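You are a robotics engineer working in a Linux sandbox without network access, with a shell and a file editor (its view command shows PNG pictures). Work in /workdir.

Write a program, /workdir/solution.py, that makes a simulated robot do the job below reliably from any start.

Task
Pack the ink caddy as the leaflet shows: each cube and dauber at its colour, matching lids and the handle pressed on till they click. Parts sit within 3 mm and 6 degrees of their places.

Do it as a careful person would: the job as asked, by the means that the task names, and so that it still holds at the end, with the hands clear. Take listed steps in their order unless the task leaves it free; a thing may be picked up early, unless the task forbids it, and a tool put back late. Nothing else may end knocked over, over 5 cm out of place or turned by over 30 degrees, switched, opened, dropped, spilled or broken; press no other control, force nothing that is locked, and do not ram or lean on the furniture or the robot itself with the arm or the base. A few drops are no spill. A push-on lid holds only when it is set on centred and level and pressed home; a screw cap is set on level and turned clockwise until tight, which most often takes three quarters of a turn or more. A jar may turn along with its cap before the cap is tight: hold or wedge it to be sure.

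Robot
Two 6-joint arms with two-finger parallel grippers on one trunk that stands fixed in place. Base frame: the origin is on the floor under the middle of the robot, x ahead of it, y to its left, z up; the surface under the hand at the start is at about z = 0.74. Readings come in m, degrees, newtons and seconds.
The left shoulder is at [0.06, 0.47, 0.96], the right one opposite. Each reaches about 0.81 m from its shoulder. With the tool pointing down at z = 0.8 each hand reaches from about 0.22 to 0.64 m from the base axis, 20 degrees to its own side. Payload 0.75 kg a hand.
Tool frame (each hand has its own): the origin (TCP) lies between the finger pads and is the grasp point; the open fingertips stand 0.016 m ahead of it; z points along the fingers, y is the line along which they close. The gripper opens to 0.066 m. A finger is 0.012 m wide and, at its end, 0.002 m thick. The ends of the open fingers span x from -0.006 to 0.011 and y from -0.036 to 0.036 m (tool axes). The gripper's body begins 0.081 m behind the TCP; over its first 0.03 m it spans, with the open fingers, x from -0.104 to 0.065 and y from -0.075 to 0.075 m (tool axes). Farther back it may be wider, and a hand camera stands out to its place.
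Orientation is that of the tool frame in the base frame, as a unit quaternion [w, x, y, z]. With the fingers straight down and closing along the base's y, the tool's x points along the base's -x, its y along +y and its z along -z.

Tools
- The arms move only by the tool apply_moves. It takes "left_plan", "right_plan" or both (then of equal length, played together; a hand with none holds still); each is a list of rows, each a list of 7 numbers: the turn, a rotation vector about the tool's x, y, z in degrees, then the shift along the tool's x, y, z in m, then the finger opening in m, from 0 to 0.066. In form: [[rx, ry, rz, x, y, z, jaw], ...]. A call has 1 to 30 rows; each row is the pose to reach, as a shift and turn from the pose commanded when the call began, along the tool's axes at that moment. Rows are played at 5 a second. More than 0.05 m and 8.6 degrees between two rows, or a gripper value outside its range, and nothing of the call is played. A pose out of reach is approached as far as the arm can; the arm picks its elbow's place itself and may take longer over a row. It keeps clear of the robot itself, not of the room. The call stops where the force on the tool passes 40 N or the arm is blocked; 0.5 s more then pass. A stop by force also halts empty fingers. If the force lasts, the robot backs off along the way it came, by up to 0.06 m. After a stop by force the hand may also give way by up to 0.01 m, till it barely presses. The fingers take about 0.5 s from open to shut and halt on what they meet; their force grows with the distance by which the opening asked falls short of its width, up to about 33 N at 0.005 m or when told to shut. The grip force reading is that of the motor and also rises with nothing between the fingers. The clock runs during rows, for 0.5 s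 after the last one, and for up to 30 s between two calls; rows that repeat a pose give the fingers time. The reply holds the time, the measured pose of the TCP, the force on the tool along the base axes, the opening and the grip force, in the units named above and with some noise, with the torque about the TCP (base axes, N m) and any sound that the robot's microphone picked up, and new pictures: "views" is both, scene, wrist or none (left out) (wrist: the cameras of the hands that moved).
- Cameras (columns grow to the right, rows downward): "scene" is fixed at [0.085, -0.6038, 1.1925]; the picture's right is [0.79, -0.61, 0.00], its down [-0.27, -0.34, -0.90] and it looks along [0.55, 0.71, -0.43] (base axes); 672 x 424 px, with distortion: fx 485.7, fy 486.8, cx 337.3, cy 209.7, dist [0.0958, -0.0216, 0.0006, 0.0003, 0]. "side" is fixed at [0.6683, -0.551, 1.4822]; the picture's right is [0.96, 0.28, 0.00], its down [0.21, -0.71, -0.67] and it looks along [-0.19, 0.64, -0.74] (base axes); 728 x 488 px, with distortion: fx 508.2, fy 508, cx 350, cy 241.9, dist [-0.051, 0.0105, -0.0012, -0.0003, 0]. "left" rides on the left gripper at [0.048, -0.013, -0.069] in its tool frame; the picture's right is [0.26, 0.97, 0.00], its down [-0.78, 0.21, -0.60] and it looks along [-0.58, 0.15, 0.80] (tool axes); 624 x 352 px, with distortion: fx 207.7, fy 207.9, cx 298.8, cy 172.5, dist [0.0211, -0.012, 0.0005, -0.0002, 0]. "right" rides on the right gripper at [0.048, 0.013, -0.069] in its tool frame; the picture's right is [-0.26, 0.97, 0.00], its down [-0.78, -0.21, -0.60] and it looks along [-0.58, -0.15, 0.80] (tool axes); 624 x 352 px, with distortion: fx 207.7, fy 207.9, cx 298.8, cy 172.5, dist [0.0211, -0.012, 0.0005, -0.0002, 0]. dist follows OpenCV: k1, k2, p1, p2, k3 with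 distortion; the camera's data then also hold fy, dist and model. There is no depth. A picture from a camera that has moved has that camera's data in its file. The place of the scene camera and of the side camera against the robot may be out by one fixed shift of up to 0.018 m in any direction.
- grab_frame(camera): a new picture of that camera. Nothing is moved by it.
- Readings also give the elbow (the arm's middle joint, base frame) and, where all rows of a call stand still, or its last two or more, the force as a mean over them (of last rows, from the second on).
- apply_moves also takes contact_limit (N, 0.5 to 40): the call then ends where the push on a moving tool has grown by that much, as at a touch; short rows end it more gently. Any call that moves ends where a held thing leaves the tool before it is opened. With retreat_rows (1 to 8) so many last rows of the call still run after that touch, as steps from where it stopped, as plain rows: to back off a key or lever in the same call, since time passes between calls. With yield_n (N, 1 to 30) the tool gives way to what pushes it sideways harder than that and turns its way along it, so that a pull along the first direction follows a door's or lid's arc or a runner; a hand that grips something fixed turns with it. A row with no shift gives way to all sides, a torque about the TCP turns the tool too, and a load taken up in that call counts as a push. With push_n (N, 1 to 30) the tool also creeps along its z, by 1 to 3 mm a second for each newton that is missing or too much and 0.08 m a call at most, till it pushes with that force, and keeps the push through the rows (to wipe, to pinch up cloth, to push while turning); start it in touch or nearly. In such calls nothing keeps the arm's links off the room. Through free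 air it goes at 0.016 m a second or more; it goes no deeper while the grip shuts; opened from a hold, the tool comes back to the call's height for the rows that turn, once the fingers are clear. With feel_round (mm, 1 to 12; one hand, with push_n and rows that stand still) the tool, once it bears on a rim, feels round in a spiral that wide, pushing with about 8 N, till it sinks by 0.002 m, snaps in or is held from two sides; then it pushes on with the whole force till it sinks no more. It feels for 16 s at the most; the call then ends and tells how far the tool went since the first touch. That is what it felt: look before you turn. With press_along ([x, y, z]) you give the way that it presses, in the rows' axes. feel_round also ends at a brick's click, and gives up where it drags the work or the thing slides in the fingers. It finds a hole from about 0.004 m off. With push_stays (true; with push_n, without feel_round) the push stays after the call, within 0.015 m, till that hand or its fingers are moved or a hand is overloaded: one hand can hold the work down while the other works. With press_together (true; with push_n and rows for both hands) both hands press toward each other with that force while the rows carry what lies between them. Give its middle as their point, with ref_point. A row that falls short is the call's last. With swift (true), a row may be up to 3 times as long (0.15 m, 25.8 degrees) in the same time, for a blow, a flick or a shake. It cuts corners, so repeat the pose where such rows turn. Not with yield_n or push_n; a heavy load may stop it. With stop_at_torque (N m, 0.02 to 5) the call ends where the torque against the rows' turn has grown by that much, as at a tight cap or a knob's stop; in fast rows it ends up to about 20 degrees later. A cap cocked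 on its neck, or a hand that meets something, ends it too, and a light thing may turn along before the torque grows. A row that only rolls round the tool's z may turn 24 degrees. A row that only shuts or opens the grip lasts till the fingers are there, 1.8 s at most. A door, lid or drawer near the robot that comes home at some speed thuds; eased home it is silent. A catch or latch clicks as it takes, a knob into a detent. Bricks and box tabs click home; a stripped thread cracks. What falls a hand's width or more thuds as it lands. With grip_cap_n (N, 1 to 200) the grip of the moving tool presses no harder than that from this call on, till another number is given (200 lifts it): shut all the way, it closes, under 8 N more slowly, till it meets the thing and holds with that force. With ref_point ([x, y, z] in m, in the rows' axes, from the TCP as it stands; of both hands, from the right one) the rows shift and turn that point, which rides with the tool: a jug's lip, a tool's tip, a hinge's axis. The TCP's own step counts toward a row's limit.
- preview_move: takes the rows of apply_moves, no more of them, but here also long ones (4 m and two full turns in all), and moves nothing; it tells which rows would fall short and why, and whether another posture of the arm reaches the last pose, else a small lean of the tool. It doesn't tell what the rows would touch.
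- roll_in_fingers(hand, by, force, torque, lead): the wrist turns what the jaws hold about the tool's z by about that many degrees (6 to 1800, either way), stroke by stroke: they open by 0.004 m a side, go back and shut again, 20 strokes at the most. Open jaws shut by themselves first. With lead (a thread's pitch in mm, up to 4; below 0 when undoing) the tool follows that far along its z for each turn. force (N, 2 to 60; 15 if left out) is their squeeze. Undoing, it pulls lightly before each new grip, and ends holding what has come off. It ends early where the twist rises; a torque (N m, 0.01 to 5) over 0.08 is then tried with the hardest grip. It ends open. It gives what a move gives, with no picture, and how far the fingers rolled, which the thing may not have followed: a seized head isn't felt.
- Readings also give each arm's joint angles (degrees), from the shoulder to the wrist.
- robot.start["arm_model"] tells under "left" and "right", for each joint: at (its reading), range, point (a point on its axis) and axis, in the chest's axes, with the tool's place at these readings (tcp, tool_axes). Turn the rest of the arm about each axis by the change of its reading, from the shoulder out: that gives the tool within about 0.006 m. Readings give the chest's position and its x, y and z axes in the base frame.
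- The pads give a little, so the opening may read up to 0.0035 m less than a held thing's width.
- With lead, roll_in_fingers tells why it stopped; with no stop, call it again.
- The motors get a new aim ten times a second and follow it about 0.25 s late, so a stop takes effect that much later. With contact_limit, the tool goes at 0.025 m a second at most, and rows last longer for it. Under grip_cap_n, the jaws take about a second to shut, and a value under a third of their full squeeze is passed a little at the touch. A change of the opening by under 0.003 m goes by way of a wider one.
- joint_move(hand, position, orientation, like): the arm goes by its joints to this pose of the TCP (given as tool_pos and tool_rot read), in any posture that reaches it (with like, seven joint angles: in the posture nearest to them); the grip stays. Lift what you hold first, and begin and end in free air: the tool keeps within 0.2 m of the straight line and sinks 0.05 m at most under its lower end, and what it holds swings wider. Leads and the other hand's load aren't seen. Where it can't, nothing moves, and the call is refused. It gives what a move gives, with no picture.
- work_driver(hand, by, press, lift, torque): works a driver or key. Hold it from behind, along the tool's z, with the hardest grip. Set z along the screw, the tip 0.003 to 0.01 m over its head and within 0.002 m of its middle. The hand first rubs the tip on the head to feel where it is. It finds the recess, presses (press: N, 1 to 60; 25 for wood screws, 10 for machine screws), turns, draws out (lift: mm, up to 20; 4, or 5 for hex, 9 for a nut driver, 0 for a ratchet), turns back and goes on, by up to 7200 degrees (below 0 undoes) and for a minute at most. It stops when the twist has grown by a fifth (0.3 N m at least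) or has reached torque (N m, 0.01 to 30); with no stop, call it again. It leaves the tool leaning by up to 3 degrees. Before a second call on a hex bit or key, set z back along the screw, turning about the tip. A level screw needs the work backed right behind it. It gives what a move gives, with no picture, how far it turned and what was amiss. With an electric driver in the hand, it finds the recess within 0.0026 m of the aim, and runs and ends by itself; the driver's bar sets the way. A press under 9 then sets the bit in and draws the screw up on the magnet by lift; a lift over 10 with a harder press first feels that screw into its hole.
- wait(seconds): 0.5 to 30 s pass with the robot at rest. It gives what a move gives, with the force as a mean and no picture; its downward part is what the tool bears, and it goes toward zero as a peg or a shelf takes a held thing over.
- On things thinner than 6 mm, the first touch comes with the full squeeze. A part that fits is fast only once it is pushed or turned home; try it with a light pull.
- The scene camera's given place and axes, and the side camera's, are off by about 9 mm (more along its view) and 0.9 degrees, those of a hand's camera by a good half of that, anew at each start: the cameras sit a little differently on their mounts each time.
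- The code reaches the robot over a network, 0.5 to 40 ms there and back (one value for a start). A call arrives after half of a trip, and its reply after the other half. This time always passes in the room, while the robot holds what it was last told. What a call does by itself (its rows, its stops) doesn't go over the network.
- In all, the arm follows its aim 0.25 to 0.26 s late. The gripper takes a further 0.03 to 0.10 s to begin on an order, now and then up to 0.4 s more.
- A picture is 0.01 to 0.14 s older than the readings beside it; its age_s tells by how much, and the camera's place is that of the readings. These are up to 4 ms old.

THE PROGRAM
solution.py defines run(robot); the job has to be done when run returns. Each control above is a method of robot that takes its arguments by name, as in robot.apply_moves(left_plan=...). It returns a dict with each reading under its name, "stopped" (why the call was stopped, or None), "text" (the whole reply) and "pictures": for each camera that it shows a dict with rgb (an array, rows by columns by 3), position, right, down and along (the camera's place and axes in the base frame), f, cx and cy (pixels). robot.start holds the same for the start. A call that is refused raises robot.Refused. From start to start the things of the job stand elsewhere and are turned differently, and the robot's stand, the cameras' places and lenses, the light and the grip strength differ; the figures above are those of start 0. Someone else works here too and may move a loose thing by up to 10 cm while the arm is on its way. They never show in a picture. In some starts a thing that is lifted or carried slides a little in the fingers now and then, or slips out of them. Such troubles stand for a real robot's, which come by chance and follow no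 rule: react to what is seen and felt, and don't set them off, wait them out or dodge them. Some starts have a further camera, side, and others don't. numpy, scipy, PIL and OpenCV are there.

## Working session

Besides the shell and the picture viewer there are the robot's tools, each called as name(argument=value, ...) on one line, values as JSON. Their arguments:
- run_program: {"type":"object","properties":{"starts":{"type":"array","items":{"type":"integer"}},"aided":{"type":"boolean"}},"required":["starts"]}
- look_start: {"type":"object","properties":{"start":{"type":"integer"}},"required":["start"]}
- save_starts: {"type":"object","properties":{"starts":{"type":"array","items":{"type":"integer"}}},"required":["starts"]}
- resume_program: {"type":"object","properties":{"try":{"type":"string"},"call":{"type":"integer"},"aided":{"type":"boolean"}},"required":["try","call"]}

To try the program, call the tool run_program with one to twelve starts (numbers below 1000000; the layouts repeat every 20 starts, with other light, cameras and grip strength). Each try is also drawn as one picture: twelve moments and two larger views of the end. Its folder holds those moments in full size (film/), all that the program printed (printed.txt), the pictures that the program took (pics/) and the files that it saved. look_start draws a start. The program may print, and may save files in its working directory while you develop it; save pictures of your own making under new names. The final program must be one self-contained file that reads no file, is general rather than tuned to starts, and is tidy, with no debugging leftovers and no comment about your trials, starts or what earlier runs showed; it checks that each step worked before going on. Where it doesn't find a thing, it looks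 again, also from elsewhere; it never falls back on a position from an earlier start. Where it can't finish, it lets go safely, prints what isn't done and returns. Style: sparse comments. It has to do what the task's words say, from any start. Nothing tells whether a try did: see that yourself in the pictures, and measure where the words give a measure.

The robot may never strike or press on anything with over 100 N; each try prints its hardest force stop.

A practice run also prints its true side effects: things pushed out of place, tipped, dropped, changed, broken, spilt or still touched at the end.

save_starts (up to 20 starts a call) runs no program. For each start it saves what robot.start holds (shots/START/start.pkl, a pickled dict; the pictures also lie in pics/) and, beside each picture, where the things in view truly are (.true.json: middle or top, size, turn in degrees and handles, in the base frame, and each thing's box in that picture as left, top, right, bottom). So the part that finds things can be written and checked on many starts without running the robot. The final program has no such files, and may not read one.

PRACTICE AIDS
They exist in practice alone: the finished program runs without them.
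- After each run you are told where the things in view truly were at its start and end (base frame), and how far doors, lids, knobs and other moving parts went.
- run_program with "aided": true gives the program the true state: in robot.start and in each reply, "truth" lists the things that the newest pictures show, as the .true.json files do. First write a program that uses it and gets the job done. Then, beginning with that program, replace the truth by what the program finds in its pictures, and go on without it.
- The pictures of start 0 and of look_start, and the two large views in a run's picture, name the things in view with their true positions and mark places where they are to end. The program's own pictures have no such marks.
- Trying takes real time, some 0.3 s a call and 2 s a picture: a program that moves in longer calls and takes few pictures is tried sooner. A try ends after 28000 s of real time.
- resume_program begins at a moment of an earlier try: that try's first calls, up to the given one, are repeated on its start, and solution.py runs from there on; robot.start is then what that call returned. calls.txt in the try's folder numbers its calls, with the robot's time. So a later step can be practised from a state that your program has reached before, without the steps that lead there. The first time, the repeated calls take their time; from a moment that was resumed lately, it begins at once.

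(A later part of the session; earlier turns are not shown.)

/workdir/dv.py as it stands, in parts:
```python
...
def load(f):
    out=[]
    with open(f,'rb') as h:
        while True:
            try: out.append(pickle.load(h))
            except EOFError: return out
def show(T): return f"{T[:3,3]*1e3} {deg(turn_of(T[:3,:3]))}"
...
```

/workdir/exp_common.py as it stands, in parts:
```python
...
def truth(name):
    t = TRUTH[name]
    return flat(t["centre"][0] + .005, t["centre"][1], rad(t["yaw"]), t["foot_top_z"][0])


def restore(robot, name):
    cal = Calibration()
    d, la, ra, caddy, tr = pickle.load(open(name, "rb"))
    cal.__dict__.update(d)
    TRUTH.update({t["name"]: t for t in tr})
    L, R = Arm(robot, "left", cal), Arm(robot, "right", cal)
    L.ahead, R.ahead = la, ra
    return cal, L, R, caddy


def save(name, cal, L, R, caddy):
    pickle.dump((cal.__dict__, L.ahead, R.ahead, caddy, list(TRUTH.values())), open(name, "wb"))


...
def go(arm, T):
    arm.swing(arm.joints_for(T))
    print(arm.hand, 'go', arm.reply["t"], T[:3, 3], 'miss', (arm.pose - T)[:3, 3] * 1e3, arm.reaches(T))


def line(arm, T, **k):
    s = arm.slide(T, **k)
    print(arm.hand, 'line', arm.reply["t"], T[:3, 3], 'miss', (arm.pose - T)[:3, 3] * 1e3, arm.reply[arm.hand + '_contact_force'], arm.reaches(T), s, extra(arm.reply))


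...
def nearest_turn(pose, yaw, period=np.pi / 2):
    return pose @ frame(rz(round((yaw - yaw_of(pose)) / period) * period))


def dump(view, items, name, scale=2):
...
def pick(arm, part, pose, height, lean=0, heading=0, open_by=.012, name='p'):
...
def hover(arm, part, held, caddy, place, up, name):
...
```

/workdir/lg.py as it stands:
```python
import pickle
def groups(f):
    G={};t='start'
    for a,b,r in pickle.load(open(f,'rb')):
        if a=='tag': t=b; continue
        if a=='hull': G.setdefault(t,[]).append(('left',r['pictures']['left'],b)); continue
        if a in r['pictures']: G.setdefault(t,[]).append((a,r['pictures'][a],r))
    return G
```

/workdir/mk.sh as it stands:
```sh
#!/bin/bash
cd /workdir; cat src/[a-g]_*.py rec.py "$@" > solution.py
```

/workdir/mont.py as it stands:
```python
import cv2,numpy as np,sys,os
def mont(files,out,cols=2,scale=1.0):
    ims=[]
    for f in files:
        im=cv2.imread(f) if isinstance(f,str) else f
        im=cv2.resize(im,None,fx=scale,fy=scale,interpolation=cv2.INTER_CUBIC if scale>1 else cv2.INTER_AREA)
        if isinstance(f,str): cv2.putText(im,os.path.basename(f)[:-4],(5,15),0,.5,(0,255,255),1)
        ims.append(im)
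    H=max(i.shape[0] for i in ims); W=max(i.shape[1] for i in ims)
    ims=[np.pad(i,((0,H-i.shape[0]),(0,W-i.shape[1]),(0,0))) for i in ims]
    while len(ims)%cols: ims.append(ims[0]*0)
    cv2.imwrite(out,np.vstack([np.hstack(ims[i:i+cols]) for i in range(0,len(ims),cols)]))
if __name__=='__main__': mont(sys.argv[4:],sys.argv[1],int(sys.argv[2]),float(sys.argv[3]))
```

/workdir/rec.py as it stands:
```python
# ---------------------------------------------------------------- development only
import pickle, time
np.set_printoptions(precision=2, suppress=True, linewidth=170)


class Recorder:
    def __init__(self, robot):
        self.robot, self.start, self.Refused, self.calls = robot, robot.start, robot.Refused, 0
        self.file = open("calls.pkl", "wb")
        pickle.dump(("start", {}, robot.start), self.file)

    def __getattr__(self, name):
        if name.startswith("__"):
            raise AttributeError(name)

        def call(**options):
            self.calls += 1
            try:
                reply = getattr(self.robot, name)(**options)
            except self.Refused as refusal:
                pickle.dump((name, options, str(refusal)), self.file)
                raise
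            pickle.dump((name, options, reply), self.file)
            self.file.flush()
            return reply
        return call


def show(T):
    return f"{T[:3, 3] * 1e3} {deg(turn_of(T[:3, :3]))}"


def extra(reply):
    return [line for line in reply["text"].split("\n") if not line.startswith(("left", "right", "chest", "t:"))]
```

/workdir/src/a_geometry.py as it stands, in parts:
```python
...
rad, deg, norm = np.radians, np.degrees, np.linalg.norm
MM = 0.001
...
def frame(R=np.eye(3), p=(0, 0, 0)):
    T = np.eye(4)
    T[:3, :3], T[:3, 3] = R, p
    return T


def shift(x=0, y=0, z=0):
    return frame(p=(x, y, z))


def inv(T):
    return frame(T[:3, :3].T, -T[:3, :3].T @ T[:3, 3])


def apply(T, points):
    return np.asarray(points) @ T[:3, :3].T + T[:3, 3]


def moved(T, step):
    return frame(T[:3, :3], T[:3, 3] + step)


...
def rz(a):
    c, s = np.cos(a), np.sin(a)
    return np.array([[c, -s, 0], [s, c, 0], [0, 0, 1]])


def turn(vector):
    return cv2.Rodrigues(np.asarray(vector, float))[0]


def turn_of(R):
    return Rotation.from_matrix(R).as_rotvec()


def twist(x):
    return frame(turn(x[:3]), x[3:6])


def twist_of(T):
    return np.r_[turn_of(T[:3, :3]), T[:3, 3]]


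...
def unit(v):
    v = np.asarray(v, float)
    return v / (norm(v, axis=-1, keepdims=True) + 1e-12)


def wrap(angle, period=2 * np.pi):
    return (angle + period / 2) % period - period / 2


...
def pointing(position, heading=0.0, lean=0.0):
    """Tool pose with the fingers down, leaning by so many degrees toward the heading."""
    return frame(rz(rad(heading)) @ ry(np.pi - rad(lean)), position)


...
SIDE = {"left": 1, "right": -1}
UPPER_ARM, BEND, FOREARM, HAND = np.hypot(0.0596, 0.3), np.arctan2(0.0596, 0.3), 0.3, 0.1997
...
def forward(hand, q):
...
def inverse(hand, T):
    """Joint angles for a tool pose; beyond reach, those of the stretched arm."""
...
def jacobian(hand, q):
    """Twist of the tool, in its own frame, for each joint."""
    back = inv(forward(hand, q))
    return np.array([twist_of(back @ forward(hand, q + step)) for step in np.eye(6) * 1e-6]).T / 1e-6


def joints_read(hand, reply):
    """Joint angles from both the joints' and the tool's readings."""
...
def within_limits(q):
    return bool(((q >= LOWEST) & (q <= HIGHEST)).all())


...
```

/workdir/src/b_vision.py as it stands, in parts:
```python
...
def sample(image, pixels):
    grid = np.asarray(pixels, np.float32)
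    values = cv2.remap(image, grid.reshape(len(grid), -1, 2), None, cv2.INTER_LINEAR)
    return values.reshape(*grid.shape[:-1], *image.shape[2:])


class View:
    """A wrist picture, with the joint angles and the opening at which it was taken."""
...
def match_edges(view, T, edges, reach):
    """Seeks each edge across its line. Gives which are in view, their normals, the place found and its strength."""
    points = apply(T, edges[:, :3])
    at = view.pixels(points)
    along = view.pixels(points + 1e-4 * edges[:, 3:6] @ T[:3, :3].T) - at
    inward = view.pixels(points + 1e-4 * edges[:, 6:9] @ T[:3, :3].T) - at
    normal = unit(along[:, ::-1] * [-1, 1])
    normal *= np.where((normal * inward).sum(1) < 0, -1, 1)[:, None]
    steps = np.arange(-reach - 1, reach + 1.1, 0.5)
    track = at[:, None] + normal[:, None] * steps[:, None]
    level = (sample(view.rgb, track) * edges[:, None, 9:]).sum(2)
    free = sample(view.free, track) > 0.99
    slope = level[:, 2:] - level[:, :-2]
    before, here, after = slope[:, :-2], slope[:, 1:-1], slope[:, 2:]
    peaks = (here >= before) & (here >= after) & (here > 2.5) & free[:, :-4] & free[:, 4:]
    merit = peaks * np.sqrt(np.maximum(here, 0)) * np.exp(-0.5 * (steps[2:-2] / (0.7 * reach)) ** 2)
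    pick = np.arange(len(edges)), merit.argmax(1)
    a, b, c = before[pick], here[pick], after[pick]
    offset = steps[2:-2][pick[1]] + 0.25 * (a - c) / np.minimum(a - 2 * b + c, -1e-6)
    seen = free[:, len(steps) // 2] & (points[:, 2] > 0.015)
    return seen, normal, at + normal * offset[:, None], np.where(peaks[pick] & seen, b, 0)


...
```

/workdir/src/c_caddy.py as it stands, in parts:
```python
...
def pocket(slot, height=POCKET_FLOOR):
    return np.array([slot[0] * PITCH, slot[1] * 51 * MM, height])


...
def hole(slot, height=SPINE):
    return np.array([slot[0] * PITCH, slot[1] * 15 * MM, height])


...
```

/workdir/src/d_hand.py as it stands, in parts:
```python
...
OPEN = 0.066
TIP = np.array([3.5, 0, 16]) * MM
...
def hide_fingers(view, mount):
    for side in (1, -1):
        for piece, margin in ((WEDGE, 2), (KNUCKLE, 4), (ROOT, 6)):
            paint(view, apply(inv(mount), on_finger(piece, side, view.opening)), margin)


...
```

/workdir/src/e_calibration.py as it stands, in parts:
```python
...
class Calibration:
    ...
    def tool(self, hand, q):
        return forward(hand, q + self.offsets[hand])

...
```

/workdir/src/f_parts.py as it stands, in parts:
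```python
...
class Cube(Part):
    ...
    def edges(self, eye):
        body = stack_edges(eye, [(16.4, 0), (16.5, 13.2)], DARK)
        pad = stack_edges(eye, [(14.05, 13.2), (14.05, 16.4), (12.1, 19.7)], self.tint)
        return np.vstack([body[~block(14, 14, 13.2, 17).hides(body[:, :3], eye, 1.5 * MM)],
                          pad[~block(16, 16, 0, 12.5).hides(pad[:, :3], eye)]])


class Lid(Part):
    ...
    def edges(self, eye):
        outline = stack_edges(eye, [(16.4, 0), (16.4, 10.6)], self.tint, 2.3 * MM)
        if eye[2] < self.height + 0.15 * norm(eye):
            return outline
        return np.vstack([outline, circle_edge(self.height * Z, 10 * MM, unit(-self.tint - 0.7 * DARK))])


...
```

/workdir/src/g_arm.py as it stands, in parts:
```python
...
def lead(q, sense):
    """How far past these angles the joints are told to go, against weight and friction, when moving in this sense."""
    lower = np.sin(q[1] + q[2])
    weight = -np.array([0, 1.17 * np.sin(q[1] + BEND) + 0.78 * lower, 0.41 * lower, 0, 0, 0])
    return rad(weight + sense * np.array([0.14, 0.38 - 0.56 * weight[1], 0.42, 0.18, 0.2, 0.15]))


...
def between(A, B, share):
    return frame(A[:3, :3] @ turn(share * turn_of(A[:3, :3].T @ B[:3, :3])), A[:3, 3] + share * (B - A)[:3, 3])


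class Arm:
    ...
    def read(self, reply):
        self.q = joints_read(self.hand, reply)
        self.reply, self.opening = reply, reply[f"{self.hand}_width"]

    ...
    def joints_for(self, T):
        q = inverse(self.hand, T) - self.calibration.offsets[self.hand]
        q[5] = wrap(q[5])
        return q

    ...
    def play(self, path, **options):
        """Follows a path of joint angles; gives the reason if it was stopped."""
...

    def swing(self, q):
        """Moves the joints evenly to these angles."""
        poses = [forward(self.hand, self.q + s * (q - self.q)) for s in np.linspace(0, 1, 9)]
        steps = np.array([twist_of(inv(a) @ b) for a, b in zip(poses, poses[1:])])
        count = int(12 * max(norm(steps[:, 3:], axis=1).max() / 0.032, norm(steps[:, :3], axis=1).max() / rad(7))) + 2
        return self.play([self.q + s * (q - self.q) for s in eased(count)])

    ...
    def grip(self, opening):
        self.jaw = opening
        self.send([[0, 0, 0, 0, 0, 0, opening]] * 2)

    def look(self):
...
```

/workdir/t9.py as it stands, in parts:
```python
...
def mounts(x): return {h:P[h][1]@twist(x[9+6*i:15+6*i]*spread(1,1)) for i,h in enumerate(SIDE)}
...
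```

View /workdir/v/a.png

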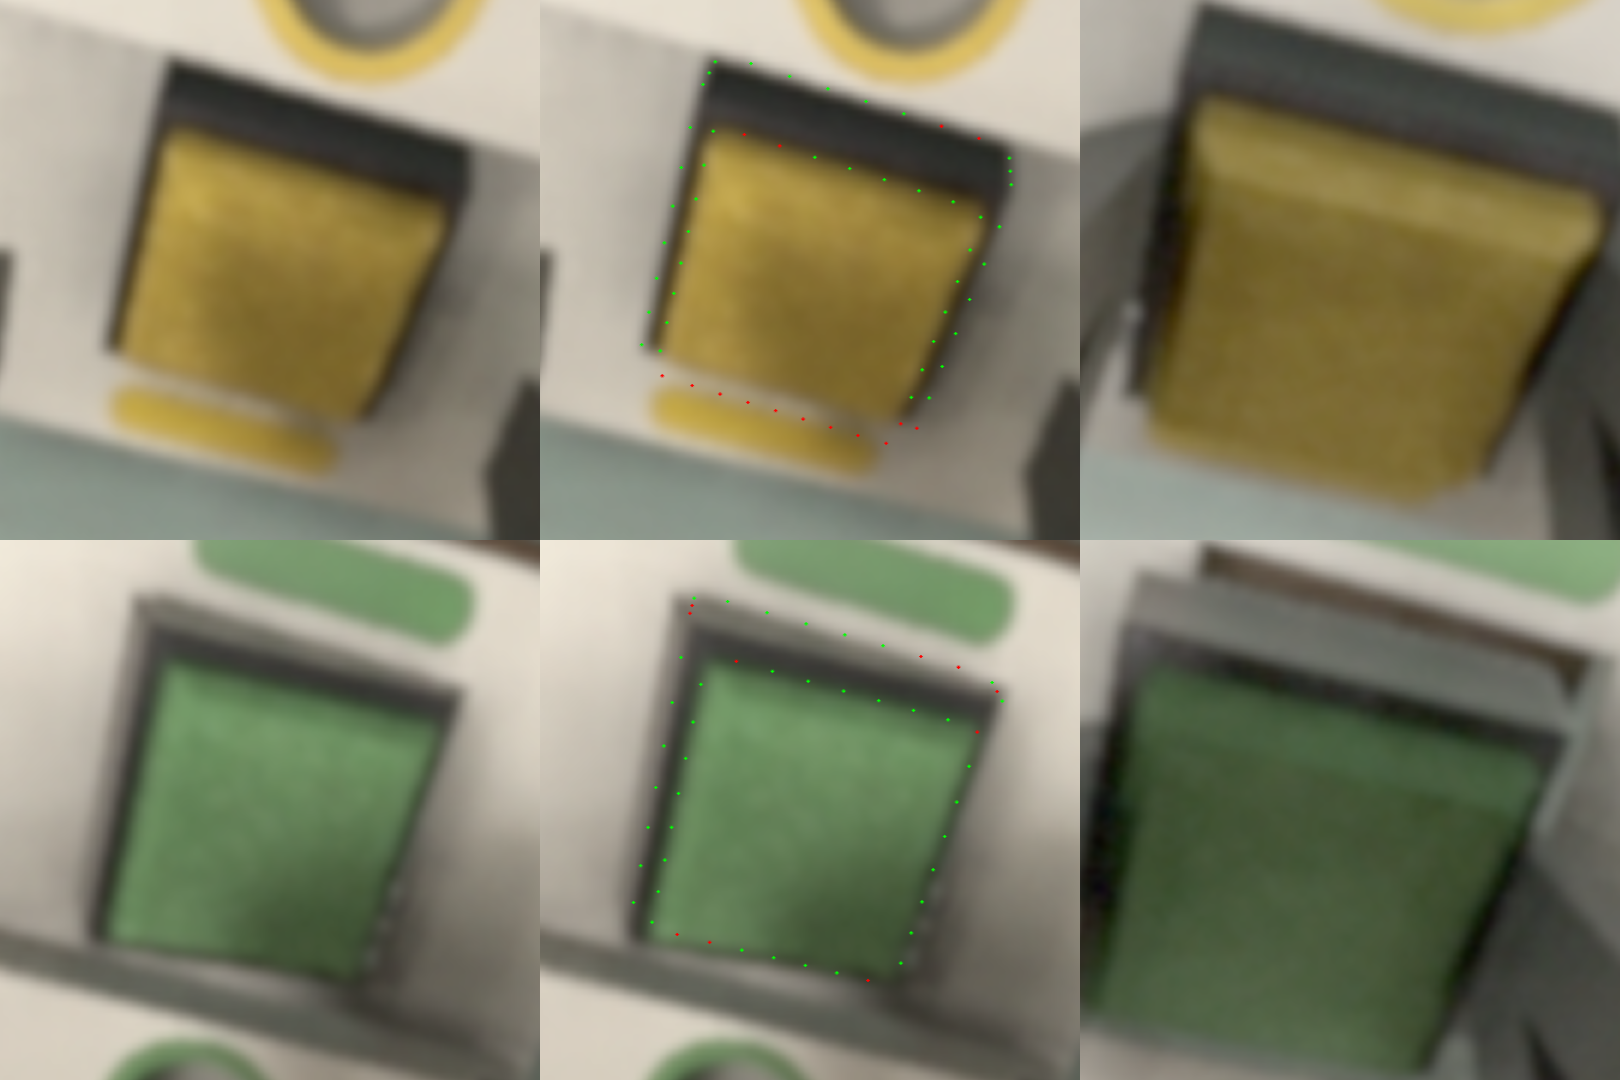

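```bash
cd /workdir; cat > t24.py <<'EOF'
from dv import *
L=load(sys.argv[1]+'/calls.pkl')
for i,(n,o,r) in enumerate(L):
    if isinstance(r,str): print(i,n,r); continue
    if 'truth' in r and n=='grab_frame':
        for t in r['truth']:
            if any(k in t['name'] for k in sys.argv[2:]): print(i,n,t['name'],t['centre'],t['yaw'],t['tilt'],t['foot_top_z'])
print([t for t in L[2][2]['truth']][:2])
EOF
python t24.py runs/012_start0 "yellow ink" "green ink" caddy
```

```text
2 grab_frame weighted ink caddy [0.352, 0.026, 0.756] -89.0 0 [0.74, 0.772]
2 grab_frame yellow ink cube [0.454, 0.207, 0.759] -1.0 0 [0.749, 0.769]
2 grab_frame green ink cube [0.493, 0.267, 0.759] -20.0 0 [0.749, 0.769]
4 grab_frame weighted ink caddy [0.352, 0.026, 0.756] -89.0 0 [0.74, 0.772]
4 grab_frame yellow ink cube [0.454, 0.207, 0.759] -1.0 0 [0.749, 0.769]
4 grab_frame green ink cube [0.493, 0.267, 0.759] -20.0 0 [0.749, 0.769]
10 grab_frame weighted ink caddy [0.352, 0.026, 0.756] -89.0 0 [0.74, 0.772]
10 grab_frame yellow ink cube [0.402, -0.026, 0.787] 1.0 1 [0.777, 0.798]
10 grab_frame green ink cube [0.493, 0.267, 0.759] -20.0 0 [0.749, 0.769]
15 grab_frame weighted ink caddy [0.352, 0.026, 0.756] -89.0 0 [0.74, 0.772]
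15 grab_frame yellow ink cube [0.396, -0.026, 0.791] 1.0 1 [0.78, 0.801]
15 grab_frame green ink cube [0.493, 0.267, 0.759] -20.0 0 [0.749, 0.769]
18 grab_frame weighted ink caddy [0.352, 0.026, 0.756] -89.0 0 [0.74, 0.772]
18 grab_frame yellow ink cube [0.4, -0.03, 0.769] 0.0 7 [0.756, 0.781]
18 grab_frame green ink cube [0.493, 0.267, 0.759] -20.0 0 [0.749, 0.769]
21 grab_frame weighted ink caddy [0.352, 0.026, 0.756] -89.0 0 [0.74, 0.772]
21 grab_frame yellow ink cube [0.4, -0.03, 0.767] 0.0 13 [0.754, 0.781]
21 grab_frame green ink cube [0.493, 0.267, 0.759] -20.0 0 [0.749, 0.769]
23 grab_frame weighted ink caddy [0.352, 0.026, 0.756] -89.0 0 [0.74, 0.772]
23 grab_frame yellow ink cube [0.4, -0.03, 0.767] 0.0 13 [0.754, 0.781]
23 grab_frame green ink cube [0.493, 0.267, 0.759] -20.0 0 [0.749, 0.769]
25 grab_frame weighted ink caddy [0.352, 0.026, 0.756] -89.0 0 [0.74, 0.772]
25 grab_frame yellow ink cube [0.4, -0.03, 0.767] 0.0 13 [0.754, 0.781]
25 grab_frame green ink cube [0.493, 0.267, 0.759] -20.0 0 [0.749, 0.769]
31 grab_frame weighted ink caddy [0.352, 0.026, 0.756] -89.0 0 [0.74, 0.772]
31 grab_frame yellow ink cube [0.4, -0.03, 0.767] 0.0 13 [0.754, 0.781]
31 grab_frame green ink cube [0.299, 0.079, 0.783] 1.0 0 [0.773, 0.794]
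34 grab_frame weighted ink caddy [0.352, 0.026, 0.756] -89.0 0 [0.74, 0.772]
34 grab_frame yellow ink cube [0.4, -0.03, 0.767] 0.0 13 [0.754, 0.781]
34 grab_frame green ink cube [0.305, 0.078, 0.773] 1.0 0 [0.763, 0.784]
37 grab_frame weighted ink caddy [0.352, 0.026, 0.756] -89.0 0 [0.74, 0.772]
37 grab_frame yellow ink cube [0.4, -0.03, 0.767] 0.0 13 [0.754, 0.781]
37 grab_frame green ink cube [0.302, 0.077, 0.77] 1.0 2 [0.759, 0.78]
40 grab_frame weighted ink caddy [0.352, 0.026, 0.756] -89.0 0 [0.74, 0.772]
40 grab_frame yellow ink cube [0.4, -0.03, 0.767] 0.0 13 [0.754, 0.781]
40 grab_frame green ink cube [0.3, 0.08, 0.767] 1.0 12 [0.754, 0.78]
[{'name': 'weighted ink caddy', 'centre': [0.352, 0.026, 0.756], 'size': [0.2, 0.164, 0.032], 'yaw': -89.0, 'tilt': 0, 'foot_top_z': [0.74, 0.772]}, {'name': 'red ink cube', 'centre': [0.41, 0.31, 0.755], 'size': [0.033, 0.033, 0.02], 'yaw': 129.0, 'tilt': 15, 'foot_top_z': [0.74, 0.771]}]
```

```bash
cd /workdir; cat > t25.py <<'EOF'
from dv import *
rows=[]
for f in ['runs/007_start0','runs/008_start0','runs/008_start7','runs/008_start12','runs/011_start0','runs/012_start0']:
    try: L=load(f+'/calls.pkl')
    except Exception as e: print(f,e); continue
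    cmd={}; seg={h:0 for h in SIDE}
    for h in SIDE:
        q=joints_read(h,L[0][2]); cmd[h]=forward(h,q+lead(q,0))
    for n,o,r in L[1:]:
        if n!='apply_moves' or isinstance(r,str): continue
        for h in SIDE:
            if h+'_plan' not in o: continue
            last=np.array(o[h+'_plan'][-1]); q=joints_read(h,r)
            cmd[h]=cmd[h]@twist(np.r_[rad(last[:3]),last[3:6]])
            if r['stopped'] or 'push_n' in o or not within_limits(inverse(h,cmd[h])):
                cmd[h]=forward(h,q+lead(q,0)); seg[h]+=1; continue
            T=forward(h,q); J=jacobian(h,q); R=T[:3,:3]
            W=np.r_[R.T@r[h+'_torque'],R.T@r[h+'_contact_force']]
            rows.append((f+h+str(seg[h]),q,inverse(h,cmd[h])-q,-J.T@W))
keys=sorted(set(r[0] for r in rows)); keys=[k for k in keys if sum(r[0]==k for r in rows)>5]
rows=[r for r in rows if r[0] in keys and abs(r[2]).max()<.1]
print(len(rows))
for k in keys:
    rr=[r for r in rows if r[0]==k]
    q=np.array([r[1] for r in rr]); d=np.array([r[2] for r in rr]); t=np.array([r[3] for r in rr])
    out=[]
    for j in range(6):
        A=np.c_[deg(d[:,j]),np.ones(len(d))]
        if j in (1,2): A=np.c_[A,np.sin(q[:,1]+BEND),np.sin(q[:,1]+q[:,2])]
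        c,*_=np.linalg.lstsq(A,t[:,j],rcond=None); out.append(f'{c[0]:5.2f}({np.std(t[:,j]-A@c):.2f}/{np.std(t[:,j]):.2f})')
    print(k,len(rr),*out)
EOF
python t25.py
```

```text
runs/008_start0 [Errno 2] No such file or directory: 'runs/008_start0/calls.pkl'
runs/008_start7 [Errno 2] No such file or directory: 'runs/008_start7/calls.pkl'
runs/008_start12 [Errno 2] No such file or directory: 'runs/008_start12/calls.pkl'
27
runs/007_start0left1 6  0.55(0.19/0.20)  0.49(0.44/0.66)  1.82(0.39/2.01) -0.76(0.08/0.14) -1.94(1.22/1.31)  0.02(0.02/0.02)
runs/007_start0right0 6  1.13(0.24/0.32) -0.89(0.19/0.62)  5.44(0.09/1.98) -0.22(0.11/0.13) -0.75(1.74/1.76)  0.01(0.01/0.01)
runs/011_start0right0 6  0.63(0.26/0.28) -0.90(0.03/0.81)  8.82(0.50/2.43) -0.73(0.03/0.11) -0.76(2.00/2.00)  0.08(0.01/0.02)
runs/012_start0left9 9  0.89(0.24/0.28) -0.27(0.91/0.95)  5.00(0.81/2.33) -0.01(0.08/0.08)  2.79(1.35/1.45)  0.05(0.02/0.03)
```

```bash
cd /workdir; python - <<'EOF'
import re
s=open('src/b_vision.py').read()
s=s.replace("""    level = (sample(view.rgb, track) * edges[:, None, 9:]).sum(2)
""","""    colours = sample(view.rgb, track)
    gain = np.clip(100 / (colours.mean((1, 2)) + 10), 1, 3)
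    level = (colours * edges[:, None, 9:]).sum(2) * gain[:, None]
""")
open('src/b_vision.py','w').write(s)
s=open('src/g_arm.py').read()
s=s.replace("""    def swing(self, q):""","""    def trace(self, poses, step=2 * MM, angle=1.5, **options):
        \"\"\"Moves the tool slowly through these poses.\"\"\"
        path = []
        for A, B in zip([self.pose, *poses], poses):
            change = twist_of(inv(A) @ B)
            count = int(max(norm(change[3:]) / step, norm(change[:3]) / rad(angle))) + 1
            path += [self.joints_for(between(A, B, (k + 1) / count)) for k in range(count)] + [self.joints_for(B)]
        return self.play(path, **options)

    def swing(self, q):""")
open('src/g_arm.py','w').write(s)
EOF
cat >> exp_common.py <<'EOF'


def seen_truth(arm, name):
    r = arm.robot.grab_frame(camera="scene")
    t = [t for t in r["truth"] if t["name"] == name]
    c = [t for t in r["truth"] if "caddy" in t["name"]]
    return [(t["centre"], t["yaw"], t["tilt"], t["foot_top_z"]) for t in t + c]


def centred(held, height):
    """The grip centres the part and turns it square to the pads."""
    y = np.sign(held[1, 1]) * Y
    z = unit(held[:3, 2] * [1, 0, 1])
    return frame(np.c_[np.cross(y, z), y, z], held[:3, 3] * [1, 0, 1])
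EOF
cat > exp4.py <<'EOF'


def run(robot):
    robot = Recorder(robot)
    cal, L, R, caddy = restore(robot, "/workdir/state1.pkl")
    caddy = nearest_turn(caddy, -np.pi / 2, np.pi)
    colour, slot = "green", (-1, -1)
    part = Cube(colour)
    held = centred(pick(L, part, truth(colour + " ink cube"), .010, lean=15, name=colour), .01)
    place = frame(rz(np.pi / 2), pocket(slot))
    go(L, caddy @ shift(0, 0, .05) @ place @ inv(held)); line(L, caddy @ shift(0, 0, .02) @ place @ inv(held))
    _, caddy = hover(L, part, held, caddy, place, .02, colour + '3')
    corner = np.array([-1, 1, 0])
    for off in [(0, 0), (1.5, 1.5), (-1.5, 1.5), (1.5, -1.5), (-1.5, -1.5), (0, 0)]:
        def pose(along, up, tilt):
            pivot = corner * .0165
            return caddy @ place @ shift(off[0] * MM, off[1] * MM, 0) @ shift(*(pivot + corner * along * MM + Z * up * MM)) @ frame(turn(np.cross(Z, corner) * rad(tilt))) @ shift(*-pivot) @ inv(held)
        rep = lambda tag: print(tag, L.reply['t'], show(inv(caddy @ place) @ L.pose @ held), L.reply['left_contact_force'], extra(L.reply))
        line(L, pose(-2.5, 9, 5))
        L.trace([pose(-2.5, 2, 5)]); rep('dip')
        L.trace([pose(3, 2, 5)]); rep('wall')
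        L.trace([pose(3, -2, 0)]); rep('level')
        L.trace([pose(0, -3, 0)]); rep('home')
        print(off, seen_truth(L, colour + " ink cube"))
        line(L, pose(0, 15, 0))
    L.trace([pose(-2.5, 9, 5), pose(-2.5, 2, 5), pose(3, 2, 5), pose(3, -2, 0), pose(0, -3, 0), pose(0, 0, 0)]); rep('all')
    L.grip(.042)
    line(L, moved(L.pose, .05 * Z))
    v = L.look(); dump(v, [(part.edges, caddy @ place)], colour + '6')
    L.jaw = OPEN
    go(L, pointing((.33, .4, .98)))
    save("/workdir/state2.pkl", cal, L, R, caddy)
EOF
./mk.sh exp_common.py exp4.py; python -c "import solution"
```

```text
(no output)
```

resume_program(try="011_start0", call=27, aided=true)

```text
start 0: the program ran to its end; ended at 153 s after 58 calls; force stops 0; side effects: none; picture: runs/013_start0/film.png
truly, at the start (base frame, m): weighted ink caddy middle [0.518, 0.055, 0.756], turned -90.0 degrees; red ink cube middle [0.41, 0.31, 0.755], turned 129.0 degrees; red dauber middle [0.763, 0.341, 0.764], turned -71.0 degrees; orange ink cube middle [0.523, 0.382, 0.759], turned -88.0 degrees; orange dauber middle [0.59, 0.271, 0.773], turned -88.0 degrees; yellow ink cube middle [0.454, 0.207, 0.759], turned -1.0 degrees; yellow dauber middle [0.588, 0.351, 0.773], turned -88.0 degrees; green ink cube middle [0.493, 0.267, 0.759], turned -20.0 degrees; green dauber middle [0.643, 0.206, 0.753], turned 134.0 degrees; blue ink cube middle [0.524, 0.33, 0.759], turned -88.0 degrees; blue dauber middle [0.604, 0.504, 0.764], turned 123.0 degrees; purple ink cube middle [0.408, 0.457, 0.756], turned 43.0 degrees; purple dauber middle [0.639, 0.35, 0.748], turned -84.0 degrees; red lid middle [0.515, -0.271, 0.754], turned 75.0 degrees; orange lid middle [0.428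, -0.295, 0.752], turned -80.0 degrees; yellow lid middle [0.578, -0.083, 0.752], turned -153.0 degrees
truly, at the end (base frame, m): weighted ink caddy middle [0.35, 0.028, 0.756], turned -89.0 degrees; red ink cube middle [0.41, 0.31, 0.755], turned 129.0 degrees; orange ink cube middle [0.523, 0.382, 0.759], turned -88.0 degrees; orange dauber middle [0.59, 0.271, 0.773], turned -88.0 degrees; yellow ink cube middle [0.454, 0.207, 0.759], turned -1.0 degrees; yellow dauber middle [0.588, 0.351, 0.773], turned -88.0 degrees; green ink cube middle [0.298, 0.083, 0.764], turned 1.0 degrees; green dauber middle [0.643, 0.206, 0.753], turned 134.0 degrees; blue ink cube middle [0.524, 0.33, 0.759], turned -88.0 degrees; blue dauber middle [0.604, 0.504, 0.764], turned 123.0 degrees; purple ink cube middle [0.408, 0.459, 0.755], turned 40.0 degrees; purple dauber middle [0.639, 0.35, 0.748], turned -84.0 degrees; red lid middle [0.515, -0.271, 0.754], turned 75.0 degrees; orange lid middle [0.428, -0.295, 0.752], turned -80.0 degrees; yellow lid middle [0.578, -0.083, 0.752], turned -153.0 degrees; green lid middle [0.447, -0.109, 0.754], turned -78.0 degrees
0.3  0.08 0.79] miss [-0.62  1.75 -1.97] [3.3, -6.2, -3.1] True None []
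dip 101.8 [ 1.26 -0.02  5.77] [-4.82 -5.24 -0.1 ] [-4.9, 9.9, 8.2] []
wall 103.6 [-0.9   2.34  7.29] [-5.42 -5.43  0.1 ] [6.0, -7.6, -2.4] []
level 105.7 [-0.88  2.15  0.93] [-0.86 -0.32 -0.35] [2.3, 1.7, 5.0] []
home 107.3 [-0.75  1.97  0.66] [-0.19 -0.32 -0.26] [2.7, 5.9, 11.7] []
(-1.5, 1.5) [([0.299, 0.084, 0.764], 0.0, 0, [0.754, 0.774]), ([0.352, 0.027, 0.756], -90.0, 0, [0.74, 0.772])]
left line 108.5 [0.3  0.08 0.79] miss [-6.18  0.46 -8.22] [1.0, -0.7, -4.4] True None []
left line 109.8 [0.31 0.08 0.79] miss [-1.58  2.38 -1.8 ] [2.9, -6.6, -2.9] True None []
dip 111.3 [ 3.53 -1.88  6.8 ] [-4.66 -5.02  0.27] [-7.7, 11.0, 11.1] []
wall 113.1 [ 0.75 -2.59  6.63] [-5.9  -5.16 -0.22] [3.5, -7.1, -0.7] []
level 115.2 [-0.09 -2.08  6.41] [-0.93 -0.83 -0.27] [-3.9, 7.2, 16.4] []
home 117.2 [ 2.84 -5.24  5.93] [-0.6  -0.1  -0.04] [-7.6, 11.3, 24.8] []
(1.5, -1.5) [([0.303, 0.076, 0.77], 1.0, 0, [0.76, 0.78]), ([0.349, 0.029, 0.756], -89.0, 0, [0.74, 0.772])]
left line 118.1 [0.31 0.08 0.79] miss [-0.12  0.61 -9.05] [3.6, -7.9, 2.6] True None []
left line 119.5 [0.3  0.08 0.79] miss [-0.78  5.41 -6.23] [4.8, -6.6, -0.1] True None []
dip 121.0 [-0.05  1.42  3.66] [-3.73 -4.9  -0.  ] [-5.8, 13.2, 14.4] []
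wall 122.5 [-1.84  1.66  3.46] [-5.33 -5.06  0.35] [5.2, -2.0, -0.7] []
level 124.5 [-3.72  1.74  0.34] [-0.48 -0.14  0.22] [-2.2, 13.2, 11.0] []
home 126.0 [-2.87  1.61 -0.92] [0.6  0.48 0.18] [-7.7, 21.7, 19.9] []
(-1.5, -1.5) [([0.297, 0.083, 0.764], 1.0, 1, [0.754, 0.775]), ([0.349, 0.029, 0.756], -89.0, 0, [0.74, 0.772])]
left line 127.2 [0.3  0.08 0.79] miss [ -2.12   3.01 -13.67] [1.3, 6.8, -5.6] True None []
left line 128.5 [0.3  0.08 0.79] miss [-2.51 -7.84  6.45] [2.9, -6.6, -2.4] True None []
dip 131.1 [ 2.55 -3.42  5.34] [-5.37 -5.29 -0.01] [0.0, -0.8, 5.0] []
wall 133.0 [-2.64  3.1   6.03] [-5.09 -4.99  0.37] [3.4, -8.4, -3.7] []
level 135.0 [-3.12  2.61 -1.01] [ 0.01  0.   -0.46] [-3.0, 7.1, 7.7] []
home 136.5 [-2.27  1.76 -0.98] [0.33 0.09 0.37] [-9.8, 13.0, 13.4] []
(0, 0) [([0.298, 0.083, 0.764], 1.0, 1, [0.754, 0.774]), ([0.349, 0.029, 0.756], -89.0, 0, [0.74, 0.772])]
left line 137.7 [0.3  0.08 0.79] miss [ 1.14  0.02 -4.35] [-1.3, 1.3, -4.1] True None []
all 145.0 [-1.64  0.94 -0.02] [0.17 0.21 0.13] [-8.1, 7.9, 0.9] []
left line 147.6 [0.31 0.08 0.83] miss [-0.43  0.72 -2.14] [-0.6, 1.3, -4.0] True None []
left go 153.1 [0.33 0.4  0.98] miss [ 1.12 -0.42  0.53] True
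```

```bash
cd /workdir; cat runs/013_start0/printed.txt
```

```text
left go 67.5 [0.52 0.27 0.83] miss [ 0.7  -1.1  -0.85] True
green cube [496.77 267.91 750.05] [  0.21   0.2  -18.31] 0.8565193425631168 48.82160252609766
left line 69.2 [0.5  0.27 0.8 ] miss [ 0.58 -1.38  0.45] [1.7, -0.4, 2.8] True None []
green cube [496.33 268.14 750.2 ] [  0.3    0.05 -18.16] 0.7697810081891737 40.02861242583703
left line 70.8 [0.5  0.27 0.78] miss [0.19 0.53 0.14] [1.6, -1.2, 2.2] True None []
width 0.0318 33.0 held [ 5.74 -0.55 25.12] [  -0.3  -164.71    0.42]
left line 73.7 [0.5  0.27 0.84] miss [-0.32  1.18  0.1 ] [-1.4, 1.3, -4.8] True None []
left go 77.4 [0.3  0.08 0.83] miss [-0.75  0.07 -1.04] True
left line 78.8 [0.3  0.08 0.8 ] miss [ 0.52 -0.08  1.45] [1.2, -3.1, 2.0] True None []
held [ 4.66  0.16 24.34] [  -0.46 -168.16   -0.09] 0.4303764070060279 17.645432687247144 caddy [357.78  26.26 739.98] [  0.14  -0.19 -88.45] 0.8478329627241962 131.4141092222504
   in place [ 1.36 -2.39 22.75] [-0.33 -3.56  0.13]
left line 80.5 [0.3  0.08 0.79] miss [ 0.   -0.9   0.95] [3.9, -6.4, -3.1] True None []
dip 82.5 [ 2.71 -3.55  6.75] [-5.08 -5.37  0.  ] [0.3, -0.5, 7.7] []
wall 84.4 [-0.71  0.56  5.53] [-5.61 -5.43  0.02] [6.1, -10.5, -4.1] []
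level 86.6 [-0.83  0.68  1.42] [-0.97 -0.33 -0.07] [2.1, -1.0, 4.1] []
home 88.1 [-0.69  0.69  0.4 ] [0.18 0.13 0.09] [-2.9, 4.9, 11.6] []
(0, 0) [([0.3, 0.082, 0.764], 1.0, 0, [0.754, 0.774]), ([0.352, 0.026, 0.756], -89.0, 0, [0.74, 0.772])]
left line 89.3 [0.3  0.08 0.79] miss [-1.74  1.49 -8.42] [1.5, -3.0, -4.3] True None []
left line 90.6 [0.31 0.08 0.79] miss [-2.68  2.26 -1.21] [2.4, -6.5, -3.5] True None []
dip 92.4 [ 3.96 -0.24  6.58] [-4.99 -5.09  0.  ] [-5.8, 6.8, 8.8] []
wall 94.1 [-0.15  0.49  6.31] [-5.65 -5.51 -0.26] [3.6, -9.9, -3.0] []
level 96.2 [-0.83  0.83  0.86] [-0.77 -0.22 -0.16] [-1.3, -0.6, 3.8] []
home 97.8 [-0.41  0.67  0.47] [-0.1   0.02 -0.01] [-5.6, 3.5, 13.0] []
(1.5, 1.5) [([0.3, 0.082, 0.764], 1.0, 0, [0.754, 0.774]), ([0.352, 0.026, 0.756], -89.0, 0, [0.74, 0.772])]
left line 99.0 [0.31 0.08 0.79] miss [ 0.88  5.47 -7.91] [0.0, -1.3, -3.2] True None []
left line 100.3 [0.3  0.08 0.79] miss [-0.62  1.75 -1.97] [3.3, -6.2, -3.1] True None []
dip 101.8 [ 1.26 -0.02  5.77] [-4.82 -5.24 -0.1 ] [-4.9, 9.9, 8.2] []
wall 103.6 [-0.9   2.34  7.29] [-5.42 -5.43  0.1 ] [6.0, -7.6, -2.4] []
level 105.7 [-0.88  2.15  0.93] [-0.86 -0.32 -0.35] [2.3, 1.7, 5.0] []
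home 107.3 [-0.75  1.97  0.66] [-0.19 -0.32 -0.26] [2.7, 5.9, 11.7] []
(-1.5, 1.5) [([0.299, 0.084, 0.764], 0.0, 0, [0.754, 0.774]), ([0.352, 0.027, 0.756], -90.0, 0, [0.74, 0.772])]
left line 108.5 [0.3  0.08 0.79] miss [-6.18  0.46 -8.22] [1.0, -0.7, -4.4] True None []
left line 109.8 [0.31 0.08 0.79] miss [-1.58  2.38 -1.8 ] [2.9, -6.6, -2.9] True None []
dip 111.3 [ 3.53 -1.88  6.8 ] [-4.66 -5.02  0.27] [-7.7, 11.0, 11.1] []
wall 113.1 [ 0.75 -2.59  6.63] [-5.9  -5.16 -0.22] [3.5, -7.1, -0.7] []
level 115.2 [-0.09 -2.08  6.41] [-0.93 -0.83 -0.27] [-3.9, 7.2, 16.4] []
home 117.2 [ 2.84 -5.24  5.93] [-0.6  -0.1  -0.04] [-7.6, 11.3, 24.8] []
(1.5, -1.5) [([0.303, 0.076, 0.77], 1.0, 0, [0.76, 0.78]), ([0.349, 0.029, 0.756], -89.0, 0, [0.74, 0.772])]
left line 118.1 [0.31 0.08 0.79] miss [-0.12  0.61 -9.05] [3.6, -7.9, 2.6] True None []
left line 119.5 [0.3  0.08 0.79] miss [-0.78  5.41 -6.23] [4.8, -6.6, -0.1] True None []
dip 121.0 [-0.05  1.42  3.66] [-3.73 -4.9  -0.  ] [-5.8, 13.2, 14.4] []
wall 122.5 [-1.84  1.66  3.46] [-5.33 -5.06  0.35] [5.2, -2.0, -0.7] []
level 124.5 [-3.72  1.74  0.34] [-0.48 -0.14  0.22] [-2.2, 13.2, 11.0] []
home 126.0 [-2.87  1.61 -0.92] [0.6  0.48 0.18] [-7.7, 21.7, 19.9] []
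(-1.5, -1.5) [([0.297, 0.083, 0.764], 1.0, 1, [0.754, 0.775]), ([0.349, 0.029, 0.756], -89.0, 0, [0.74, 0.772])]
left line 127.2 [0.3  0.08 0.79] miss [ -2.12   3.01 -13.67] [1.3, 6.8, -5.6] True None []
left line 128.5 [0.3  0.08 0.79] miss [-2.51 -7.84  6.45] [2.9, -6.6, -2.4] True None []
dip 131.1 [ 2.55 -3.42  5.34] [-5.37 -5.29 -0.01] [0.0, -0.8, 5.0] []
wall 133.0 [-2.64  3.1   6.03] [-5.09 -4.99  0.37] [3.4, -8.4, -3.7] []
level 135.0 [-3.12  2.61 -1.01] [ 0.01  0.   -0.46] [-3.0, 7.1, 7.7] []
home 136.5 [-2.27  1.76 -0.98] [0.33 0.09 0.37] [-9.8, 13.0, 13.4] []
(0, 0) [([0.298, 0.083, 0.764], 1.0, 1, [0.754, 0.774]), ([0.349, 0.029, 0.756], -89.0, 0, [0.74, 0.772])]
left line 137.7 [0.3  0.08 0.79] miss [ 1.14  0.02 -4.35] [-1.3, 1.3, -4.1] True None []
all 145.0 [-1.64  0.94 -0.02] [0.17 0.21 0.13] [-8.1, 7.9, 0.9] []
left line 147.6 [0.31 0.08 0.83] miss [-0.43  0.72 -2.14] [-0.6, 1.3, -4.0] True None []
left go 153.1 [0.33 0.4  0.98] miss [ 1.12 -0.42  0.53] True
```

```bash
cd /workdir; cat > src/g_arm.py <<'EOF'
# ---------------------------------------------------------------- arm control

STIFFNESS = np.array([130, 265, 227, 78, 37, 10])


def lead(q, sense):
    """How far past these angles the joints are told to go, against weight and friction, when moving in this sense."""
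    lower = np.sin(q[1] + q[2])
    weight = -np.array([0, 1.17 * np.sin(q[1] + BEND) + 0.78 * lower, 0.41 * lower, 0, 0, 0])
    return rad(weight + sense * np.array([0.14, 0.38 - 0.56 * weight[1], 0.42, 0.18, 0.2, 0.15]))


def eased(count):
    s = np.arange(1, count + 1) / count
    return s * s * (3 - 2 * s)


def between(A, B, share):
    return frame(A[:3, :3] @ turn(share * turn_of(A[:3, :3].T @ B[:3, :3])), A[:3, 3] + share * (B - A)[:3, 3])


class Arm:
    """One arm, driven in calibrated coordinates. Its soft joints are told to go past their aims."""

    def __init__(self, robot, hand, calibration):
        self.robot, self.hand, self.calibration = robot, hand, calibration
        self.jaw, self.load = OPEN, None
        self.read(robot.start)
        self.aim, self.sense, self.bias, self.force = self.q, np.zeros(6), np.zeros(6), np.zeros(3)
        self.command = self.q + lead(self.q, 0)

    def read(self, reply):
        self.q = joints_read(self.hand, reply)
        self.reply, self.opening = reply, reply[f"{self.hand}_width"]

    def synchronise(self):
        """Makes the commanded pose known, which all rows refer to."""
        command = self.q + lead(self.q, 0)
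        T = forward(self.hand, command)
        x, y, z, w = Rotation.from_matrix(T[:3, :3]).as_quat()
        self.read(self.robot.joint_move(hand=self.hand, position=T[:3, 3].tolist(), orientation=[w, x, y, z],
                                        like=list(self.reply[f"{self.hand}_joint angles"])))
        self.command, self.aim, self.sense, self.bias = command, self.q, np.zeros(6), np.zeros(6)

    @property
    def pose(self):
        return self.calibration.tool(self.hand, self.q)

    @property
    def target(self):
        return self.calibration.tool(self.hand, self.aim)

    def joints_for(self, T):
        q = inverse(self.hand, T) - self.calibration.offsets[self.hand]
        q[5] = wrap(q[5])
        return q

    def reaches(self, T):
        return within_limits(self.joints_for(T))

    def send(self, commands):
        back = inv(forward(self.hand, self.command))
        steps = [twist_of(back @ forward(self.hand, command)) for command in commands]
        rows = np.array([[*deg(step[:3]), *step[3:], self.jaw] for step in steps]).tolist()
        self.read(self.robot.apply_moves(**{f"{self.hand}_plan": rows}, views="none"))
        self.command = commands[-1]
        return self.reply["stopped"]

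    def give(self, q, force):
        """The joints' deflection when the fingertips push with this force."""
        T, J = forward(self.hand, q), jacobian(self.hand, q)
        push = T[:3, :3].T @ force
        return J.T @ np.r_[np.cross(TIP, push), push] / STIFFNESS

    def play(self, path, forces=None):
        """Follows a path of joint angles, in free air or pushing with these forces; gives the reason if it was stopped."""
        commands, last = [], self.aim
        for k, q in enumerate(path):
            going = abs(q - last) > rad(0.05)
            self.sense, last = np.where(going, np.sign(q - last), self.sense), np.where(going, q, last)
            commands.append(q + lead(q, self.sense) + self.bias + (0 if forces is None else self.give(q, forces[k])))
        commands.append(commands[-1])
        for k in range(0, len(commands), 30):
            stopped = self.send(commands[k:k + 30])
            if stopped:
                self.command, self.aim, self.force = self.q, self.q, np.zeros(3)
                return stopped
        self.aim, self.force = path[-1], np.zeros(3) if forces is None else forces[-1]
        if forces is None:
            self.bias, self.aim = self.bias + 0.6 * (self.aim - self.q), self.q
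        return None

    def slide(self, T, step=0.02):
        """Moves the tool along a straight line, by at most this much a row."""
        start = self.target
        change = twist_of(inv(start) @ T)
        count = int(1.5 * max(norm(change[3:]) / step, norm(change[:3]) / rad(5))) + 1
        return self.play([self.joints_for(between(start, T, s)) for s in eased(count)])

    def work(self, stages, step=2 * MM):
        """Moves the tool slowly, in touch with something, through stages that each give a pose and a force."""
        path, forces = [], []
        for (A, a), (B, b) in zip([(self.target, self.force), *stages], stages):
            change = twist_of(inv(A) @ B)
            count = int(max(norm(change[3:]) / step, norm(change[:3]) / rad(1.5), norm(b - a) / 5)) + 1
            shares = np.minimum(np.arange(1, count + 2) / count, 1)
            path += [self.joints_for(between(A, B, s)) for s in shares]
            forces += [a + s * (b - a) for s in shares]
        return self.play(path, forces)

    def swing(self, q):
        """Moves the joints evenly to these angles."""
        poses = [forward(self.hand, self.aim + s * (q - self.aim)) for s in np.linspace(0, 1, 9)]
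        steps = np.array([twist_of(inv(a) @ b) for a, b in zip(poses, poses[1:])])
        count = int(12 * max(norm(steps[:, 3:], axis=1).max() / 0.032, norm(steps[:, :3], axis=1).max() / rad(7))) + 2
        return self.play([self.aim + s * (q - self.aim) for s in eased(count)])

    def grip(self, opening):
        self.jaw = opening
        self.send([self.command] * 2)

    def look(self):
        picture = self.robot.grab_frame(camera=self.hand)["pictures"][self.hand]
        view = View(picture, self.hand, self.q, self.opening)
        self.calibration.place(view)
        hide_fingers(view, self.calibration.mounts[self.hand])
        return view


EOF
python - <<'EOF'
s=open('/workdir/exp_common.py').read()
s=s.replace("    L.ahead, R.ahead = la, ra\n","    L.synchronise(); R.synchronise()\n").replace("L.ahead, R.ahead, caddy, list","0, 0, caddy, list")
open('/workdir/exp_common.py','w').write(s)
EOF
cat > exp5.py <<'EOF'


def run(robot):
    robot = Recorder(robot)
    cal, L, R, caddy = restore(robot, "/workdir/state1.pkl")
    caddy = nearest_turn(caddy, -np.pi / 2, np.pi)
    data = []
    L.grip(0)
    for heading, lean, slot in ((-30, 15, (-1, -1)), (-100, 30, (0, 1))):
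        T = pointing(apply(caddy, hole(slot, .025)), heading, lean) @ shift(*-TIP)
        go(L, moved(T, .05 * Z)); line(L, moved(T, .012 * Z)); line(L, moved(T, .010 * Z))
        for F in [(0, 0, -5), (0, 0, -10), (0, 0, -20), (0, 0, -28), (10, 0, -25), (-10, 0, -25), (0, 10, -25), (0, -10, -25), (0, 0, -20), (0, 0, -10), (0, 0, 0)]:
            s = L.work([(T, np.array(F, float))])
            data.append((L.q, L.command, L.reply['left_contact_force'], L.reply['left_torque'], F))
            print(F, L.reply['left_contact_force'], L.reply['left_torque'], apply(inv(caddy) @ L.pose, TIP) * 1e3, deg(L.command - L.q), s)
        line(L, moved(T, .05 * Z))
    pickle.dump(data, open('stiff.pkl', 'wb'))
EOF
./mk.sh exp_common.py exp5.py; python -c "import solution"
```

```text
(no output)
```

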